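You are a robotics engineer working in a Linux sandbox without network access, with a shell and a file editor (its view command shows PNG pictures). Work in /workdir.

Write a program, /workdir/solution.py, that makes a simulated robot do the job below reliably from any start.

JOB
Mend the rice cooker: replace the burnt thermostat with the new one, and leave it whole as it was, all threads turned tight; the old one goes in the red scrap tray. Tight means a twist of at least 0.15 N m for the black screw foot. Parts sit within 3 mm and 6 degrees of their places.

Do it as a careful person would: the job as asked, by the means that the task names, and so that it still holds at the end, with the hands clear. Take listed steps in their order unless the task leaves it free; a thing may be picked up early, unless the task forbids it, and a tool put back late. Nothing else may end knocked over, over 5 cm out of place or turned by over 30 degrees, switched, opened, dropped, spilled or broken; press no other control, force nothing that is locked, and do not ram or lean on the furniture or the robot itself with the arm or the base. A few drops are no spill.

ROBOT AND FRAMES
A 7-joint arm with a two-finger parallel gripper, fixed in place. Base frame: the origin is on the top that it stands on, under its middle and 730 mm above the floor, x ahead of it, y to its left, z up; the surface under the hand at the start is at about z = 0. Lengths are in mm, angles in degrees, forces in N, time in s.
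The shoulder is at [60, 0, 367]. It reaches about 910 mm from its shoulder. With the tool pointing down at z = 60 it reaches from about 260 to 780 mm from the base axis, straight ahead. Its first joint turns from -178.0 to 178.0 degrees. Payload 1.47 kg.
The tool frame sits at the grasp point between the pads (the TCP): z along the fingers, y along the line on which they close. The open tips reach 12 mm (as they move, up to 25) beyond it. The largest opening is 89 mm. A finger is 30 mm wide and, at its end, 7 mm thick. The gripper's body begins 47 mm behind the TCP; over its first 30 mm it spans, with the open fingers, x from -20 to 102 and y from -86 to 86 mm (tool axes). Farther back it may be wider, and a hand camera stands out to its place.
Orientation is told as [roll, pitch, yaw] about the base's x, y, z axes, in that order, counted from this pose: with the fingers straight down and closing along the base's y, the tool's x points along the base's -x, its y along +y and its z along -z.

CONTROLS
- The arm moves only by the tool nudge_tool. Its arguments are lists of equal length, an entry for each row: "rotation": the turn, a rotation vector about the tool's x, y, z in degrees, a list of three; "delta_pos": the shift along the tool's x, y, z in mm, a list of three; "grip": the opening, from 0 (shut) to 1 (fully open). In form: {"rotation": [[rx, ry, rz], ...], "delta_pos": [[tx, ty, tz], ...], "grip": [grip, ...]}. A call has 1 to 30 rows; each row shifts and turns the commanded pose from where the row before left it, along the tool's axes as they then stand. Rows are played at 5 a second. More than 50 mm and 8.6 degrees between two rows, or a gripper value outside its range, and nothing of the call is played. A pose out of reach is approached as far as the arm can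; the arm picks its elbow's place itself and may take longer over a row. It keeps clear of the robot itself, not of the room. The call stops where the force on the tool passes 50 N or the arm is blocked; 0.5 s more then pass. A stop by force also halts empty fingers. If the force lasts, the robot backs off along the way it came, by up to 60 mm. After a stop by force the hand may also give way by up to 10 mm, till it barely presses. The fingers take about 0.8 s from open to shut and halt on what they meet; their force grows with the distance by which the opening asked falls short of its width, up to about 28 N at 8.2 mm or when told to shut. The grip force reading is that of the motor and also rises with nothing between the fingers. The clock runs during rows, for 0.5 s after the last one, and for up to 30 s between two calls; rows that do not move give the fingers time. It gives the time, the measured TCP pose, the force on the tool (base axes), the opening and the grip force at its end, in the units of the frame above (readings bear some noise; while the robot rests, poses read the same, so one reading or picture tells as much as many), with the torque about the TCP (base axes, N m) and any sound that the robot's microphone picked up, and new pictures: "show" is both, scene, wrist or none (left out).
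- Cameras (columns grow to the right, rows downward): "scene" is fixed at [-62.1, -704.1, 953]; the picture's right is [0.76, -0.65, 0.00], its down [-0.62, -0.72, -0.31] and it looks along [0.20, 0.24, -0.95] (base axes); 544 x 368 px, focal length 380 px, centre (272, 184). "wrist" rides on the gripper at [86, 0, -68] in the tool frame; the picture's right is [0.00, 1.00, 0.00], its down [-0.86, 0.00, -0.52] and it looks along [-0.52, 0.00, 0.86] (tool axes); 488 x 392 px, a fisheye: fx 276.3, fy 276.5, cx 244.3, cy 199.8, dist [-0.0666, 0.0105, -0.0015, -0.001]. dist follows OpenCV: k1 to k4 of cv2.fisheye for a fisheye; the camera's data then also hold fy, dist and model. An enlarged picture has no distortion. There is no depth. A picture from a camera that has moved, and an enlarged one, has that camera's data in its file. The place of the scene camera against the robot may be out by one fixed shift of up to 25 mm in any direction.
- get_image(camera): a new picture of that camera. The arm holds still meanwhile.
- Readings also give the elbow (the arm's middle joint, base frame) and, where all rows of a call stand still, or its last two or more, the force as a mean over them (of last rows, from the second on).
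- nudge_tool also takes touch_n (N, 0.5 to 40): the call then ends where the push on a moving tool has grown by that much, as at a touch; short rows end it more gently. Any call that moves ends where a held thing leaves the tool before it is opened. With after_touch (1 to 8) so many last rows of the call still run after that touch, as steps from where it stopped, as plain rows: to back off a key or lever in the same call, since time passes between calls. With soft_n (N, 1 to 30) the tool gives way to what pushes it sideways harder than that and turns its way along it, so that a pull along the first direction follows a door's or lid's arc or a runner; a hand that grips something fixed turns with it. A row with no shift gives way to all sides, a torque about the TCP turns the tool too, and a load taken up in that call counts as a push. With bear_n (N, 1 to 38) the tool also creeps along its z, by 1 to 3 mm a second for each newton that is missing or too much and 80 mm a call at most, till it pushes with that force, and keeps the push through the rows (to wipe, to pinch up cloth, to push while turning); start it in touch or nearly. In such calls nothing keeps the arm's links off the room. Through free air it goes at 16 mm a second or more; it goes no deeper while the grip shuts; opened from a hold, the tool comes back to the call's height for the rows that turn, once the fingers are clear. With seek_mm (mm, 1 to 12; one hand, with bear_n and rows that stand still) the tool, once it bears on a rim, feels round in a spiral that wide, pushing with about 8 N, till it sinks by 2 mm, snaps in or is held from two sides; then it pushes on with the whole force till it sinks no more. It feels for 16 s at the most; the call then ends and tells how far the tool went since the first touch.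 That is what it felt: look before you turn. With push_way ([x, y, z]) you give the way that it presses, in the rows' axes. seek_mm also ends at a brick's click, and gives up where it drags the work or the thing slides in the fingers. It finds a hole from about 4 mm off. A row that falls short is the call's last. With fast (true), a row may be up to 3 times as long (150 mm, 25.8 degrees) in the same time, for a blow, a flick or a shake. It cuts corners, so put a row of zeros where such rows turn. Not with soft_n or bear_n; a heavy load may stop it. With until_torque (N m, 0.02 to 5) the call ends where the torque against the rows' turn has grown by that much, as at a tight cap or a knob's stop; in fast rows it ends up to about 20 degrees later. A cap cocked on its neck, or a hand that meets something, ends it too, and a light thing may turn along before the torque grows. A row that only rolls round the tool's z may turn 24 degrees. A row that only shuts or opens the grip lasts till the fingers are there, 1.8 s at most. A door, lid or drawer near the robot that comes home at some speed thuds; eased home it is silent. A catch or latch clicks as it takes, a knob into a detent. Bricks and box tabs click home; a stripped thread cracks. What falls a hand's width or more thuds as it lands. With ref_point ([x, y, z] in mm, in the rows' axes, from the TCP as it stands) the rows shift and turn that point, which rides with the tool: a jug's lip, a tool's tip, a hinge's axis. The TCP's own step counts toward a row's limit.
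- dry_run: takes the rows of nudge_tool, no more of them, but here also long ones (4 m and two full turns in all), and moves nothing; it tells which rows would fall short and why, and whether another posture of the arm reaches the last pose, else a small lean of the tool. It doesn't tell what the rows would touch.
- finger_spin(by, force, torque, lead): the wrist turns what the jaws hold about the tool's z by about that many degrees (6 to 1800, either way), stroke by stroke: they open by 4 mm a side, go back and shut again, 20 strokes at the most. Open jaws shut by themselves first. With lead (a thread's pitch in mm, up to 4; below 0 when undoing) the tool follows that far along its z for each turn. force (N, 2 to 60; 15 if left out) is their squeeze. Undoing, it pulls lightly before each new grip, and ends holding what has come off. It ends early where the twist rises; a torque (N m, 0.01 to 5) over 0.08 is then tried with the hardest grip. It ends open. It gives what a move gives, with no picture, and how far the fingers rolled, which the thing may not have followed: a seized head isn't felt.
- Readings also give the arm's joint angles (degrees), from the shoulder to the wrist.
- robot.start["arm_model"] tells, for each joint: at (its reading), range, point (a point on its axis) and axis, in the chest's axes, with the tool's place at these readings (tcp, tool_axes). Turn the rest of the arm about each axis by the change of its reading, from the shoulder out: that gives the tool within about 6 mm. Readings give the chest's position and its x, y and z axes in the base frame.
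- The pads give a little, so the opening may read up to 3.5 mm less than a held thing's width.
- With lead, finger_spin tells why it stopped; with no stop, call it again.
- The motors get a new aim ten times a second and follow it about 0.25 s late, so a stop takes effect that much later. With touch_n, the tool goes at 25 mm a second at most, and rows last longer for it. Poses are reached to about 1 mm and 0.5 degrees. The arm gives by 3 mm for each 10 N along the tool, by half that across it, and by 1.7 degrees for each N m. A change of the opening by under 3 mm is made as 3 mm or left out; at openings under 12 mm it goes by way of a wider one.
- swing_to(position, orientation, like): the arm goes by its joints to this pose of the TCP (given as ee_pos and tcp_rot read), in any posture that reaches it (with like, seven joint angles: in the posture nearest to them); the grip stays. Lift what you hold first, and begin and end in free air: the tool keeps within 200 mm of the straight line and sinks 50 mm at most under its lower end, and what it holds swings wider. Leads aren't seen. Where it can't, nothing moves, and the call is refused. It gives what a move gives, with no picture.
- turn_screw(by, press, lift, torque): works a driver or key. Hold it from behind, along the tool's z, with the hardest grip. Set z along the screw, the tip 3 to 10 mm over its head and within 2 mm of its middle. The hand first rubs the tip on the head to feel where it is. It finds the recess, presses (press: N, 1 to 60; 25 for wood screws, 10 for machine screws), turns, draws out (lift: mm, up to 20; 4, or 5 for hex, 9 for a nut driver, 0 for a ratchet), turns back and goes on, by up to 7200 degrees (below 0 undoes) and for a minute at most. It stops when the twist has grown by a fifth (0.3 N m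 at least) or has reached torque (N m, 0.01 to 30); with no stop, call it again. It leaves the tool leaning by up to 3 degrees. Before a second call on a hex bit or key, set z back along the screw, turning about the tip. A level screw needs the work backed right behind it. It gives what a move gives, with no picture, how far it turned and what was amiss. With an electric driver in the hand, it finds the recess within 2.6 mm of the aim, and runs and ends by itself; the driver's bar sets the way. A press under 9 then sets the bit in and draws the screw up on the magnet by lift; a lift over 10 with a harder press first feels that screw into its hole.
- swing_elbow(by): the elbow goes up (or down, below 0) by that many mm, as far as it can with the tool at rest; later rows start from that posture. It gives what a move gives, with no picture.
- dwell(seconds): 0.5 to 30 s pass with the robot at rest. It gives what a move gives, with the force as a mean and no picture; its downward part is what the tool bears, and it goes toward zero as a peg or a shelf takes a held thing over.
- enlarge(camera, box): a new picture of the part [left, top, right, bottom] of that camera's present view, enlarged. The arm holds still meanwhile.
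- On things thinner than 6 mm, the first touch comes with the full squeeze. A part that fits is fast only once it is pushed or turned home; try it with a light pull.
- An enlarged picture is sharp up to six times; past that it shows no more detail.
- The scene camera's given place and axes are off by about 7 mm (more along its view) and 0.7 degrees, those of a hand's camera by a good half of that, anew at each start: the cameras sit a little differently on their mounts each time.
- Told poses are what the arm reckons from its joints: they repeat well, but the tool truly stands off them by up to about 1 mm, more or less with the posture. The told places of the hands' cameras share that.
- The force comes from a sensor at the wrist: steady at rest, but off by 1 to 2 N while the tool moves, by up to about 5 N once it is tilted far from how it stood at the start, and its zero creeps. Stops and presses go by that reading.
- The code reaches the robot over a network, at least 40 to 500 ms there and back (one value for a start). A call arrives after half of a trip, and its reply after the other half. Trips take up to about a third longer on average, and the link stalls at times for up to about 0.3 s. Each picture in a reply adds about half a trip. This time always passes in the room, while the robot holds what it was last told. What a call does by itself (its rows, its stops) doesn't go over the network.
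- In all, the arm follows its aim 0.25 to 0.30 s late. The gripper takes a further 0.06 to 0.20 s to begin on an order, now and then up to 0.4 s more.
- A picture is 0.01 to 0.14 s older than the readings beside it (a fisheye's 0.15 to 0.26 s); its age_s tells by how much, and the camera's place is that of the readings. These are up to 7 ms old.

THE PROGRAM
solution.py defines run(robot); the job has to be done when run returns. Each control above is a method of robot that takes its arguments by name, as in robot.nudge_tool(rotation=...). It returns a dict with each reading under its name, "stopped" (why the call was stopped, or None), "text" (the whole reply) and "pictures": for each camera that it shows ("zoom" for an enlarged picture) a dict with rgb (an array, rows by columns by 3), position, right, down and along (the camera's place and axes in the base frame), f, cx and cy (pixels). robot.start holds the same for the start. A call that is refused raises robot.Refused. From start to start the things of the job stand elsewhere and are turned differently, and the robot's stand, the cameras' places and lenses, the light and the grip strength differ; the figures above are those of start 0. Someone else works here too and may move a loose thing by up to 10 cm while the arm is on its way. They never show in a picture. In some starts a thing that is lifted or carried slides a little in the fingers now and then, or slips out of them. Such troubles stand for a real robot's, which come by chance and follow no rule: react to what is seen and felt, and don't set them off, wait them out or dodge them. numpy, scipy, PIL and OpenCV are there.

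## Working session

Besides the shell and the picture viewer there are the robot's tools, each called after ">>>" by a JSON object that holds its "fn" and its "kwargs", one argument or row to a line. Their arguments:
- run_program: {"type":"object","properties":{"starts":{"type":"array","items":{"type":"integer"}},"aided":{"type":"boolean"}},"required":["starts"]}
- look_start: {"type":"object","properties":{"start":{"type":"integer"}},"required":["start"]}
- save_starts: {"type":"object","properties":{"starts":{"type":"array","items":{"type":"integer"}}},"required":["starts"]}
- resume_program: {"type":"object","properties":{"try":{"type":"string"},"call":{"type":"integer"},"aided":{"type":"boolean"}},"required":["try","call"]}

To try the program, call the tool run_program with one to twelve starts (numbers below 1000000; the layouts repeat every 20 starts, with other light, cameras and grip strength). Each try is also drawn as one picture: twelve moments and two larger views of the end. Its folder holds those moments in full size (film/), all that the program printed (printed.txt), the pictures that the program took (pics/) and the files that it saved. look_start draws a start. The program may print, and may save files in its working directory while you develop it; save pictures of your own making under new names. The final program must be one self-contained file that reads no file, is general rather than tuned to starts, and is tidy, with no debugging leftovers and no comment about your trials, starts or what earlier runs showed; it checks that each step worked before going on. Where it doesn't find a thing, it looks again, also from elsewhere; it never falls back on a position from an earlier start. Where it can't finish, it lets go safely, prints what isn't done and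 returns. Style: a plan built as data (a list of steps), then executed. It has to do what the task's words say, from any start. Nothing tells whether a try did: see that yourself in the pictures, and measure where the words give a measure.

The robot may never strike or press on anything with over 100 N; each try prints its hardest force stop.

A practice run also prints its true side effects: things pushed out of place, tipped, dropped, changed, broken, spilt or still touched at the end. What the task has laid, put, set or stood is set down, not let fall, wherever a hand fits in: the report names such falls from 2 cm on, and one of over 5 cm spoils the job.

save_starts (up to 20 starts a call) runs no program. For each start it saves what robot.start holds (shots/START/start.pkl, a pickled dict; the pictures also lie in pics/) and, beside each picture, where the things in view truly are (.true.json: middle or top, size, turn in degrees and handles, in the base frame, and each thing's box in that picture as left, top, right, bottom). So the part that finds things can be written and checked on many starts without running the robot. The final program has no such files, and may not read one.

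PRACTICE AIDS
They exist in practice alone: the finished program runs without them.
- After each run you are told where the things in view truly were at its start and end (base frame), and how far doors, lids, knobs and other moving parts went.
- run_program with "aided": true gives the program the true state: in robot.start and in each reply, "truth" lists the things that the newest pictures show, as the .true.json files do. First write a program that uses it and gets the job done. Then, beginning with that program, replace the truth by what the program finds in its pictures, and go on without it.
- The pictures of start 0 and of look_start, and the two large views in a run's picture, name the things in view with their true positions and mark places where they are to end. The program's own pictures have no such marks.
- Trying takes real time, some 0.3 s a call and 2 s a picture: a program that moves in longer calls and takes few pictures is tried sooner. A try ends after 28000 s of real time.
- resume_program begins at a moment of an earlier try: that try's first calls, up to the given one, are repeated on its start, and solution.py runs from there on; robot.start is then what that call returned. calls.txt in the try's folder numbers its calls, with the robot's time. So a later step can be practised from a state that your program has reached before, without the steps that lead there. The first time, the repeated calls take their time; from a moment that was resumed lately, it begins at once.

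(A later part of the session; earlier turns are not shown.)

```bash
cd /workdir; cat src/20_fit.py src/25_shapes.py
```

```text
# ---------------------------------------------------------------- fitting shapes to pictures


class Pose:
    """A place with axes."""

    def __init__(self, place, axes=np.eye(3)):
        self.place, self.axes = np.array(place, float), axes

    def __matmul__(self, other):
        return Pose(self.carry(other.place), self.axes @ other.axes)

    def carry(self, points):
        return self.place + np.asarray(points, float) @ self.axes.T

    def inverse(self):
        return Pose(-self.place @ self.axes, self.axes.T)

    def moved(self, by):
        return Pose(self.place + by, self.axes)

    @property
    def yaw(self):
        return math.degrees(math.atan2(self.axes[1, 0], self.axes[0, 0]))

    @property
    def lean(self):
        return math.degrees(math.acos(min(1.0, self.axes[2, 2])))


def upright(xy, z, yaw=0.0):
    return Pose(at(xy, z), turn("z", yaw))


def ring(radius, z, sign=0, centre=(0, 0), count=40):
    """Edge rows (point, direction, sign); sign 1 says that the inside is the darker."""
    angle = np.arange(count) * 2 * math.pi / count
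    cos, sin, one = np.cos(angle), np.sin(angle), np.ones(count)
    return np.column_stack([centre[0] + radius * cos, centre[1] + radius * sin, z * one, -sin, cos, 0 * one, sign * one])


def line(start, end, sign=0, spacing=3.0):
    start, end = np.array(start, float), np.array(end, float)
    length = np.linalg.norm(end - start)
    count = max(1, round(length / spacing))
    return np.array([[*(start + (k + 0.5) / count * (end - start)), *(end - start) / length, sign] for k in range(count)])


def oblong(x0, x1, y0, y1, z, sign=0, yaw=0.0, spacing=3.0):
    points = np.array([[x0, y0, z], [x1, y0, z], [x1, y1, z], [x0, y1, z]]) @ turn("z", yaw).T
    return np.vstack([line(points[k - 1], points[k], sign, spacing) for k in range(4)])


class Shape:
    """A part's edges, with the upright drums (x, y, radius, low, high) and boxes that can hide them."""

    def __init__(self, edges, drums=(), boxes=(), flanks=()):
        self.edges, self.drums, self.boxes, self.flanks = np.vstack(edges), drums, boxes, flanks

    def seen_from(self, eye):
        rows = [self.edges]
        for radius, low, high, sign in self.flanks:
            if math.hypot(*eye[:2]) > 1.5 * radius:
                toward = math.degrees(math.atan2(eye[1], eye[0]))
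                aside = math.degrees(math.acos(radius / math.hypot(*eye[:2])))
                left, right = radius * heading(toward - aside), radius * heading(toward + aside)
                rows += [line(at(left, high), at(left, low), sign), line(at(right, low), at(right, high), sign)]
        rows = np.vstack(rows)
        ray = eye - rows[:, :3]
        ray /= np.linalg.norm(ray, axis=1, keepdims=True)
        probe = rows[:, None, :3] + ray[:, None] * np.geomspace(1, 40, 14)[:, None]
        hidden = np.zeros(probe.shape[:2], bool)
        for x, y, radius, low, high in self.drums:
            hidden |= (np.hypot(probe[..., 0] - x, probe[..., 1] - y) < radius) & (low < probe[..., 2]) & (probe[..., 2] < high)
        for low, high in self.boxes:
            hidden |= np.all((probe > low) & (probe < high), axis=-1)
        return rows[~hidden.any(1)]


def trace(rows, pose, view):
    """Where edges fall in a picture, and their normals there (toward the brighter side)."""
    uv = view.project(pose.carry(rows[:, :3]))
    along = view.project(pose.carry(rows[:, :3] + 0.1 * rows[:, 3:6])) - uv
    along /= np.linalg.norm(along, axis=1, keepdims=True) + 1e-9
    return uv, np.column_stack([-along[:, 1], along[:, 0]])


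def nearest_edges(shape, pose, view, reach):
    """Matches the shape's edges with the picture's, up to `reach` mm away."""
    rows = shape.seen_from(pose.inverse().carry(view.place))
    uv, normal = trace(rows, pose, view)
    span = max(2.5, reach * view.pixels_per_mm(pose.place))
    offsets = np.arange(-math.ceil(span) - 1, math.ceil(span) + 1.1, 0.5)
    across = uv[:, None] + offsets[:, None] * normal[:, None]
    keep = view.sees(across).all(1)
    rows, uv, normal, across = rows[keep], uv[keep], normal[keep], across[keep]
    if not len(rows):
        return rows[:, :3], uv, normal, np.zeros(0)
    side = 1.5 * normal[:, None, ::-1] * [1, -1]
    profile = sum(sample(view.tone, across + k * side) for k in (-1, 0, 1)) / 3
    slope = profile[:, 2:] - profile[:, :-2]
    steep = np.sqrt((slope ** 2).mean(-1)) * (rows[:, 6:7] * slope.sum(-1) >= 0)
    crest = (steep[:, 1:-1] >= steep[:, :-2]) & (steep[:, 1:-1] > steep[:, 2:])
    merit = crest * np.sqrt(steep[:, 1:-1]) * np.exp(-(offsets[2:-2] / span) ** 2)
    best, each = merit.argmax(1), np.arange(len(rows))
    before, top, after = (steep[each, best + k] for k in range(3))
    offset = offsets[best + 2] + np.clip(0.25 * (after - before) / (2 * top - before - after + 1e-6), -0.5, 0.5)
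    weight = crest[each, best] * top ** 2 / (top ** 2 + view.grain ** 2)
    return rows[:, :3], uv + offset[:, None] * normal, normal, weight


def fit(shape, pose, views, freedom, reaches=(3, 2, 1, 0.6), frame=np.eye(3), mount=None):
    """Refines a pose; `freedom` is the likely error of its shift and turn along the frame's axes.

    Returns the pose and the share of its edges that the pictures bear out. A `mount` is refined along, in place.
    """
    freedom = np.concatenate([freedom, np.zeros(6) if mount is None else MOUNT_PLAY])
    free, first_mount = freedom > 0, None if mount is None else mount.copy()

    def apply(x):
        change = np.zeros(12)
        change[free] = x * freedom[free]
        if mount is not None:
            mount[:] = first_mount + change[6:]
            for view in views:
                view.remount(mount)
        turned = Rotation.from_rotvec(frame @ change[3:6], degrees=True).as_matrix()
        return Pose(pose.place + frame @ change[:3], turned @ pose.axes)

    def gaps(x):
        trial = apply(x)
        return np.concatenate([((view.project(trial.carry(points)) - found) * normal).sum(1) / view.slack(trial.place)
                               for view, (points, found, normal, _) in zip(views, matches)])

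    x = np.zeros(free.sum())
    for reach in reaches:
        matches = [nearest_edges(shape, apply(x), view, reach) for view in views]
        weights = np.concatenate([match[3] for match in matches])
        if len(weights) < 12:
            return pose, 0.0
        for width in (3 * reach, 2 * reach, 1.5 * reach, 1.5 * reach):
            gap = gaps(x)
            slopes = np.column_stack([(gaps(x + step) - gap) / 0.01 for step in 0.01 * np.eye(len(x))])
            trust = 0.5 * weights / (1 + (gap / max(1.0, width)) ** 2) ** 2
            x -= np.linalg.solve(slopes.T @ (trust[:, None] * slopes) + np.eye(len(x)), slopes.T @ (trust * gap) + x)
    share = float(np.mean(weights * (np.abs(gaps(x)) < 1.3)))
    return apply(x), share


def search(shape, view, grid, yaws, likely=1.0):
    """The three upright poses on a level grid at which the picture's edges run most like the shape's."""
    step = grid[1, 0, 0] - grid[0, 0, 0]
    allowed = view.inside(view.project(grid), -60) & (likely > 0)
    if not allowed.any():
        return []
    blur = max(1.0, 0.55 * step * view.pixels_per_mm(grid[allowed].mean(0)))
    down, right = np.gradient(cv2.GaussianBlur(np.sqrt(view.rgb + 4), (0, 0), blur) * blur, axis=(0, 1))
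    xx, yy, xy = (right * right).mean(-1), (down * down).mean(-1), (right * down).mean(-1)
    field = np.dstack([xx - yy, 2 * xy]) / (xx + yy + 0.012)[..., None] * (view.blind == 0)[..., None]
    field = np.pad(field[1:-1, 1:-1], ((1, 1), (1, 1), (0, 0))).astype(np.float32)
    scores = np.zeros((len(yaws),) + grid.shape[:2])
    side = max(1, round(70 / step))
    for i, j in itertools.product(range(0, grid.shape[0], side), range(0, grid.shape[1], side)):
        tile = slice(i, i + side), slice(j, j + side)
        places = grid[tile][allowed[tile]]
        for score, yaw in zip(scores, yaws if len(places) else ()):
            pose = Pose(places.mean(0), turn("z", yaw))
            rows = shape.seen_from(pose.inverse().carry(view.place))
            rows = rows[::math.ceil(len(rows) / 110)]
            nx, ny = trace(rows, pose, view)[1].T
            found = sample(field, view.project(places[:, None] + rows[:, :3] @ pose.axes.T))
            score[tile][allowed[tile]] = (found[..., 0] * (nx * nx - ny * ny) + found[..., 1] * 2 * nx * ny).mean(1)
    return [Pose(grid[i], turn("z", yaws[scores[:, i[0], i[1]].argmax()])) for i in peaks(scores.max(0) * likely, 3, 2)]


def calibrate(shape, poses, views):
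    """The hand camera's mount and a thing's one pose, from the poses that it seemed to have in several views."""
    points = shape.edges[::9, :3]
    seemed = [view.project(pose.carry(points)) for pose, view in zip(poses, views)]

    def gaps(x):
        for view in views:
            view.remount(x[:6])
        places = upright(x[6:8], SHELL_SEAT, x[8]).carry(points)
        return np.concatenate([(view.project(places) - uv).ravel() for view, uv in zip(views, seemed)]
                              + [3 * x[:6] / MOUNT_PLAY])

    x = least_squares(gaps, [0] * 6 + [*poses[0].place[:2], poses[0].yaw], loss="soft_l1").x
    gaps(x)
    mount = x[:6].copy()
    pose, share = fit(shape, upright(x[6:8], SHELL_SEAT, x[8]), views, SLIDING, (2, 1, 0.6, 0.6), mount=mount)
    return mount, pose, share


# ---------------------------------------------------------------- the parts

SLIDING = np.array([3, 3, 0, 0, 0, 4])
LOOSE = np.array([1.5, 1.5, 3, 3, 3, 3])
IN_FINGERS = np.array([0.6, 0.6, 2, 0.7, 1.5, 2])

STUDS = [STUD_CIRCLE * heading(k)[:2] for k in (0, 120, 240)]
SLOTS = [oblong(34, 48, -1, 1, 23, 1, yaw, spacing=4.5) for yaw in range(0, 360, 15)]
KNOB = (0, 0, 20.5, 23, 37)
FEET = [(x, y, 13.2, 22, 39) for x, y in STUDS]
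VENTS = Shape(SLOTS, drums=[KNOB] + [(x, y, 15.5, 22, 48) for x, y in STUDS])
CLOSED_SHELL = Shape(SLOTS + [ring(13.4, z, 1, stud, 24) for stud in STUDS for z in (23.3, 38.8)], drums=[KNOB] + FEET)
OPEN_COOKER = Shape([ring(86.1, -1, count=60), ring(83, -1, count=60)] + [ring(7, 20.2, 0, stud, 20) for stud in STUDS],
                    drums=[(x, y, 3, 20, 33) for x, y in STUDS])


@dataclass(frozen=True, eq=False)
class Kind:
    """A sort of part. Its frame lies in the middle of its underside."""
    shape: Shape
    radius: float
    height: float
    period: float = 0           # the turn after which it looks the same; 0 for a round one
    redness: tuple = (-9, 9)    # bounds on how much redder than the table it is ...
    patches: tuple = ((0, 0, 0),)   # ... at these points
    width: float = 0            # across the fingers
    opening: float = 0
    grip_height: float = 0      # of the TCP
    entry: float = 0            # how far over its seat it first meets the cooker
    stop: float = 0             # how far over its seat it comes to rest before it is turned or pressed home
    window: float = 180         # how far from the bridge's line the hand may face inside the cooker
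    share: float = 0.5          # of its edges that a picture has to bear out


FOOT = Kind(Shape([ring(13.4, 0.4, 1), ring(13.4, 15.8), ring(10.5, 19)],
                  drums=[(0, 0, 13.2, 0, 15.8), (0, 0, 10.3, 0, 19)], flanks=[(13.4, 0, 16, 1)]),
            radius=14, height=19, width=27.5, opening=38, grip_height=27.5, entry=11, stop=6, share=0.6)
SHELL = Kind(Shape(SLOTS + [ring(3.75, 23, 0, stud, 20) for stud in STUDS], drums=[KNOB]),
             radius=87, height=37, period=120, width=39.5, opening=56, grip_height=49, entry=13)
BRIDGE = Kind(Shape([oblong(-46, 46, -9, 9, 2), ring(3, 2, 0, (36, 0), 12), ring(3, 2, 0, (-36, 0), 12),
                     line((-32, -9, 9), (32, -9, 9)), line((-32, 9, 9), (32, 9, 9))],
                    boxes=[((-32, -9, 0), (32, -7, 9)), ((-32, 7, 0), (32, 9, 9))]),
              radius=47, height=9, period=180, patches=((-20, 0, 2), (0, 0, 2), (20, 0, 2)),
              redness=(0.3, 9), width=18.2, opening=32, grip_height=26, entry=8, stop=1)
SPRING = Kind(Shape([ring(11.6, 0.5), ring(11.8, 10.6), ring(10.4, 10.9)],
                    drums=[(0, 0, 11.4, 0, 10.2)], flanks=[(11.8, 1, 10.5, 0)]),
              radius=12.5, height=12, width=25, opening=38, grip_height=26.5, entry=6, window=21)
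TABS = [oblong(15.5, 19, -2.5, 2.5, 22, 0, yaw, spacing=1.7) for yaw in range(0, 360, 90)]
THERMOSTAT = Kind(Shape([ring(20, 20.8), ring(19, 22), ring(9, 22, count=24), ring(7.5, 27, count=24)] + TABS,
                        drums=[(0, 0, 19.8, 0, 20.8), (0, 0, 8.8, 22, 25.5)], flanks=[(20, 6, 21, 0)]),
                  radius=20, height=27, period=90, patches=tuple(at(13 * heading(k), 22) for k in range(0, 360, 30)),
                  redness=(-9, 0.2), width=39.8, opening=51, grip_height=34, entry=7, window=21)
BURNT_THERMOSTAT = replace(THERMOSTAT, redness=(0.2, 9))
TRAY = Kind(Shape([line(a, b) for x, y, z in ((55, 42.5, 24), (55, 42.5, 1)) for a, b in
                   (((-45, -y, z), (45, -y, z)), ((-45, y, z), (45, y, z)),
                    ((-x, -32, z), (-x, 32, z)), ((x, -32, z), (x, 32, z)))],
                  boxes=[((-54.5, -42, 0), (54.5, 42, 23.5))]),
            radius=66, height=25, period=180, redness=(0.45, 9),
            patches=tuple((x, y, 20) for x in (-45, 0, 45) for y in (-32, 32)), share=0.4)


class Part:
    """A thing, where it was last seen, and where it sits in the cooker's frame."""

    def __init__(self, kind, seat=None):
        self.kind, self.seat = kind, seat
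        self.pose = self.spot = None

    @property
    def on_bench(self):
        return self.pose is not None and self.pose.place[2] < 30

    def columns(self):
        """Upright columns (x, y, radius, top) that cover it."""
        if self.kind is TRAY:
            rows = [(x, y, 2, 25) for x, y in oblong(-53.5, 53.5, -41, 41, 0, spacing=5)[:, :2]]
        elif self.kind is BRIDGE:
            rows = [(x, 0, 10, 9) for x in range(-40, 41, 10)]
        elif self.kind is SHELL:
            rows = [(0, 0, 87, 23), (0, 0, 20, 37)]
        else:
            rows = [(0, 0, self.kind.radius, self.kind.height)]
        return [(*self.pose.carry([x, y, 0])[:2], radius, self.pose.place[2] + top) for x, y, radius, top in rows]
```

```bash
cd /workdir; cat src/30_arm.py src/40_bench.py
```

```text
# ---------------------------------------------------------------- the arm


class Trouble(Exception):
    """A step went wrong in a way that another attempt may mend."""


Stance = namedtuple("Stance", "place face tilt", defaults=[0.0])


def attitude(face, tilt=0.0):
    """Tool axes with the camera side toward `face` and the fingers leaning `tilt` that way."""
    return turn("z", face) @ turn("y", -tilt) @ np.diag([1.0, -1.0, -1.0])


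def face_and_tilt(axes):
    return math.degrees(math.atan2(axes[0, 1], -axes[1, 1])), math.degrees(math.asin(axes[2, 0]))


def tool_pose(reading):
    axes = Rotation.from_euler("xyz", reading["tcp_rot"], degrees=True).as_matrix()
    return Pose(reading["ee_pos"], axes @ attitude(180))


def bearing(point):
    return math.degrees(math.atan2(point[1] - SHOULDER[1], point[0] - SHOULDER[0]))


def wrist_roll(stance):
    return wrap(bearing(stance.place) - stance.face)


def fingertip(opening):
    """How far the tips reach past the TCP; the finger links swing them forward as they shut."""
    return math.sqrt(55.0 ** 2 - (opening / 2 - 8.9) ** 2) - 30.0


def reachable(stance):
    """Whether the arm gets there with some stretch and some wrist roll to spare."""
    along = attitude(stance.face, stance.tilt)[:, 2]
    to_shoulder = SHOULDER - (stance.place - WRIST_TO_TCP * along)
    ahead = to_shoulder @ along
    aside = np.linalg.norm(to_shoulder - ahead * along) - WRIST_OFFSET
    return (math.hypot(ahead, aside) < ARM_LENGTH and apart(stance.place, SHOULDER) > NEAREST
            and abs(wrist_roll(stance)) < ROLL_RANGE)


def hand_boxes(opening):
    """The fingers, their links and the gripper's body as boxes (low, high) in the tool frame."""
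    inner, tip = opening / 2 - 0.8, fingertip(opening)
    side = [([-16.5, inner, tip - 16], [16.5, inner + 9.5, tip + 1]),
            ([-16.5, inner, tip - 42], [16.5, inner + 16, tip - 12]),
            ([-19, inner, tip - 62], [19, inner + 34, tip - 36]),
            ([-20, inner - 20, -75], [20, inner + 42, tip - 56])]
    mirrored = [([low[0], -high[1], low[2]], [high[0], -low[1], high[2]]) for low, high in side]
    return side + mirrored + [([-25, -56, -100], [33, 56, -47])]


def hand_points(opening):
    """Points on the underside of everything from the fingertips up to the wrist."""
    camera, wrist, socket = ([33, -20, -100], [104, 20, -47]), ([-42, -52, -200], [42, 52, -77]), ([-72, -22, -150], [-42, 22, -77])
    boxes = hand_boxes(opening) + [camera, wrist, socket]
    return np.array([(x, y, high[2]) for low, high in boxes
                     for x in np.linspace(low[0], high[0], 4) for y in np.linspace(low[1], high[1], 4)])


def corners(low, high):
    return np.array(list(itertools.product(*zip(low, high))), float)


class Arm:
    """Moves the tool between base-frame poses and watches what it holds."""

    def __init__(self, robot):
        self.robot = robot
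        self.now = robot.start
        self.aim = self.tool
        self.opening = FULL_OPENING
        self.held = None
        self.heard = ""
        self.mount = np.zeros(6)

    @property
    def tool(self):
        return tool_pose(self.now)

    @property
    def stance(self):
        return Stance(self.aim.place, *face_and_tilt(self.aim.axes))

    @property
    def roll(self):
        return self.now["joint angles"][6]

    @property
    def push(self):
        """The upward force on the tool."""
        return self.now.get("mean force", self.now["ft_force"])[2]

    def grips(self, width):
        return self.now["gripper_force"] > 6 and -4.5 < self.now["grip_width"] - width < 2.5

    def play(self, poses, **options):
        """Runs through the poses, a row each. Returns why it ended early, or None."""
        for first in range(0, len(poses), 30):
            chunk = poses[first:first + 30]
            rows = [before.inverse() @ after for before, after in zip([self.aim] + chunk, chunk)]
            self.now = self.robot.nudge_tool(
                rotation=[Rotation.from_matrix(row.axes).as_rotvec(degrees=True).round(5).tolist() for row in rows],
                delta_pos=[row.place.round(5).tolist() for row in rows],
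                grip=[min(1.0, self.opening / FULL_OPENING)] * len(rows), **options)
            self.heard += " ".join(text for text in self.now["text"].splitlines() if text.startswith("heard"))
            ended = self.now["stopped"] or ("out of reach" if "out of reach" in self.now["text"] else None)
            self.aim = self.tool if ended else chunk[-1]
            if self.held and not self.grips(self.held):
                width, self.held = self.held, None
                self.rest(4)
                if not self.grips(width):
                    raise Trouble("it slipped out of the fingers")
                self.held = width
            if ended:
                return ended
        return None

    def rest(self, rows=2):
        self.play([self.aim] * rows)

    def path(self, goal, pace):
        """Poses along the straight way there, bent round the robot's own column."""
        start = self.stance
        level = bearing(start.place) - self.roll
        face0 = level + wrap(start.face - level)
        swing = bearing(start.place) + wrap(bearing(goal.place) - bearing(start.place))
        face1 = swing + wrap(goal.face - swing)
        askew = Rotation.from_matrix(attitude(face0, start.tilt).T @ self.aim.axes).as_rotvec()
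        fine = np.linspace(start.place, goal.place, 61)
        out = fine[:, :2] - SHOULDER[:2]
        radius = np.linalg.norm(out, axis=1)
        least = min(NEAREST + 40, radius[0], radius[-1])
        fine[:, :2] = SHOULDER[:2] + out * (np.maximum(radius, least) / radius)[:, None]
        run = np.concatenate([[0], np.cumsum(np.linalg.norm(np.diff(fine, axis=0), axis=1) + 1e-9)])
        swept = math.hypot(face1 - face0, goal.tilt - start.tilt) + math.degrees(np.linalg.norm(askew))
        rows = max(1, math.ceil(run[-1] / pace), math.ceil(swept / 8))
        return [Pose([np.interp(k * run[-1], run, fine[:, i]) for i in range(3)],
                     attitude(face0 + k * (face1 - face0), start.tilt + k * (goal.tilt - start.tilt))
                     @ Rotation.from_rotvec(askew * (1 - k)).as_matrix()) for k in np.arange(1, rows + 1) / rows]

    def go(self, goal, pace=40.0, wait=0):
        """A move through free air."""
        poses = self.path(goal, pace)
        ended = self.play(poses + poses[-1:] * wait)
        if ended:
            raise Trouble(f"the arm didn't get there ({ended})")
        if np.linalg.norm(self.tool.place - self.aim.place) > 1.8:
            self.aim = Pose(self.tool.place, self.aim.axes)

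    def settle(self, goal):
        """Comes down to a stance. The joints stick, so a miss is made up for by coming in the same way again."""
        end = Pose(goal.place, attitude(goal.face, goal.tilt))
        run_up = np.array([0, 0, 7]) + 2.5 * heading(bearing(goal.place) + 90)
        for _ in range(3):
            poses = self.path(goal._replace(place=goal.place + run_up), 25.0)
            if self.play(poses + [end.moved(k * run_up) for k in (1, 0.5, 0, 0)]):
                raise Trouble("the hand met something")
            miss = end.inverse() @ self.tool
            skew = Rotation.from_matrix(miss.axes).magnitude()
            if np.hypot(*miss.place[:2]) < 0.5 and abs(miss.place[2]) < 1 and skew < 0.009:
                break
            self.aim = self.tool

    def rise(self, z):
        if self.aim.place[2] < z - 1:
            self.go(self.stance._replace(place=at(self.aim.place, z)))

    def travel(self, goal, height=TRAVEL_HEIGHT):
        """Up, across and down."""
        height = max(height, goal.place[2])
        self.rise(height)
        if height > goal.place[2]:
            self.go(goal._replace(place=at(goal.place, height)))
        self.go(goal, wait=2)

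    def shift(self, by, pace=40.0, wait=0, **options):
        rows = max(1, math.ceil(np.linalg.norm(by) / pace))
        poses = [self.aim.moved(np.array(by) * k / rows) for k in range(1, rows + 1)]
        return self.play(poses + poses[-1:] * wait, **options)

    def lower(self, z, pace=1.5):
        """Sinks toward that height; tells whether it came to stand on something before."""
        touched = math.inf
        while self.aim.place[2] > z + 0.2:
            if not self.shift([0, 0, z - self.aim.place[2]], pace, touch_n=3.0):
                return False
            if touched - self.tool.place[2] < 0.5:
                break
            touched, pace = self.tool.place[2], 1.5
        return touched < math.inf

    def seek(self):
        """Feels round for the hole that the held part stands beside."""
        if not self.play([self.aim] * 2, bear_n=6, seek_mm=3.5):
            self.aim = self.tool.moved([0, 0, -self.push / STIFFNESS])
            self.unload()

    def unload(self):
        """Takes the push off the tool where it stands."""
        self.shift([0, 0, self.tool.place[2] - self.aim.place[2]])

    def spin(self, degrees, sink=0.0, pace=23.9, **options):
        """Rolls about the fingers' axis; positive is clockwise seen from above."""
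        rows = max(1, math.ceil(abs(degrees) / pace))
        return self.play([Pose(self.aim.place - [0, 0, sink * k], self.aim.axes @ turn("z", degrees * k))
                          for k in np.arange(1, rows + 1) / rows], **options)

    def jaws(self, opening):
        self.held, self.opening = None, opening
        self.rest(1)

    def clasp(self, width):
        """Shuts the fingers on a part of that width."""
        self.jaws(max(0.0, width - 12))
        if not self.grips(width):
            self.rest(3)
        if not self.grips(width):
            raise Trouble("the fingers didn't close on it")
        self.held = width

    def wrist_lens(self):
        data = self.robot.start["pictures"]["wrist"]
        since = self.tool @ tool_pose(self.robot.start).inverse()
        moved = {key: since.axes @ data[key] for key in ("right", "down", "along")}
        return Lens({**data, **moved, "position": since.carry(data["position"])}, data["rgb"].shape[1::-1], self.mount)

    def view(self, picture):
        return View(picture, self.mount, [self.tool.carry(corners(*box)) for box in hand_boxes(self.now["grip_width"])])

    def look(self):
        return self.view(self.robot.get_image(camera="wrist")["pictures"]["wrist"])

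    def look_at(self, point, radius):
        """An enlarged picture of what lies within that radius of the point."""
        lens = self.wrist_lens()
        half = float(np.clip(radius * lens.pixels_per_mm(point), 42, 170))
        middle = np.clip(lens.project(point), half, lens.size - half)
        box = [int(v) for v in (*(middle - half), *(middle + half))]
        return self.view(self.robot.enlarge(camera="wrist", box=box)["pictures"]["zoom"])


# ---------------------------------------------------------------- the bench


class Bench:
    """A map of the bare table, and the columns that stand on it."""
    STEP, HALF = 5.0, 1100.0

    def __init__(self):
        self.grid = plane((0, 0), self.HALF, self.STEP, 0)
        self.bare = np.zeros(self.grid.shape[:2], bool)
        self.depth = np.zeros(self.bare.shape)
        self.tint = 0.0

    def add(self, view):
        table, uv = bare_table(view), view.project(self.grid)
        if table.any():
            self.tint = redness(np.median(view.smooth[table > 0], axis=0))
        near = np.linalg.norm(self.grid - view.place, axis=-1) < 2 * view.place[2]
        self.open_up(near & view.sees(uv) & (sample(table, uv) > 0))

    def know(self, xy, radius):
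        """Takes a known thing off the map; its columns stand for it from now on."""
        self.open_up(np.linalg.norm(self.grid - at(xy, 0), axis=-1) < radius)

    def open_up(self, cells):
        self.bare |= cells
        bare = ndimage.binary_closing(self.bare) & (np.abs(self.grid).max(-1) > STAND_HALF_WIDTH)
        self.depth = self.STEP * (ndimage.distance_transform_edt(bare) - ndimage.distance_transform_edt(~bare))

    def room(self, points):
        """The distance from anything unknown; below zero inside it."""
        cells = (np.asarray(points)[..., :2] + self.HALF) / self.STEP
        return ndimage.map_coordinates(self.depth, np.moveaxis(cells, -1, 0), order=1, mode="nearest")


def redness(colour):
    return np.log((colour[..., 0] + 3) / (colour[..., 2] + 3))


def gap_to(points, columns):
    """The distance of each point from the nearest of the columns."""
    x, y, radius, top = np.array(columns).T
    aside = np.hypot(points[..., None, 0] - x, points[..., None, 1] - y) - radius
    above = points[..., None, 2] - top
    outside = np.hypot(np.maximum(aside, 0), np.maximum(above, 0))
    return (outside + np.minimum(np.maximum(aside, above), 0)).min(-1)
```

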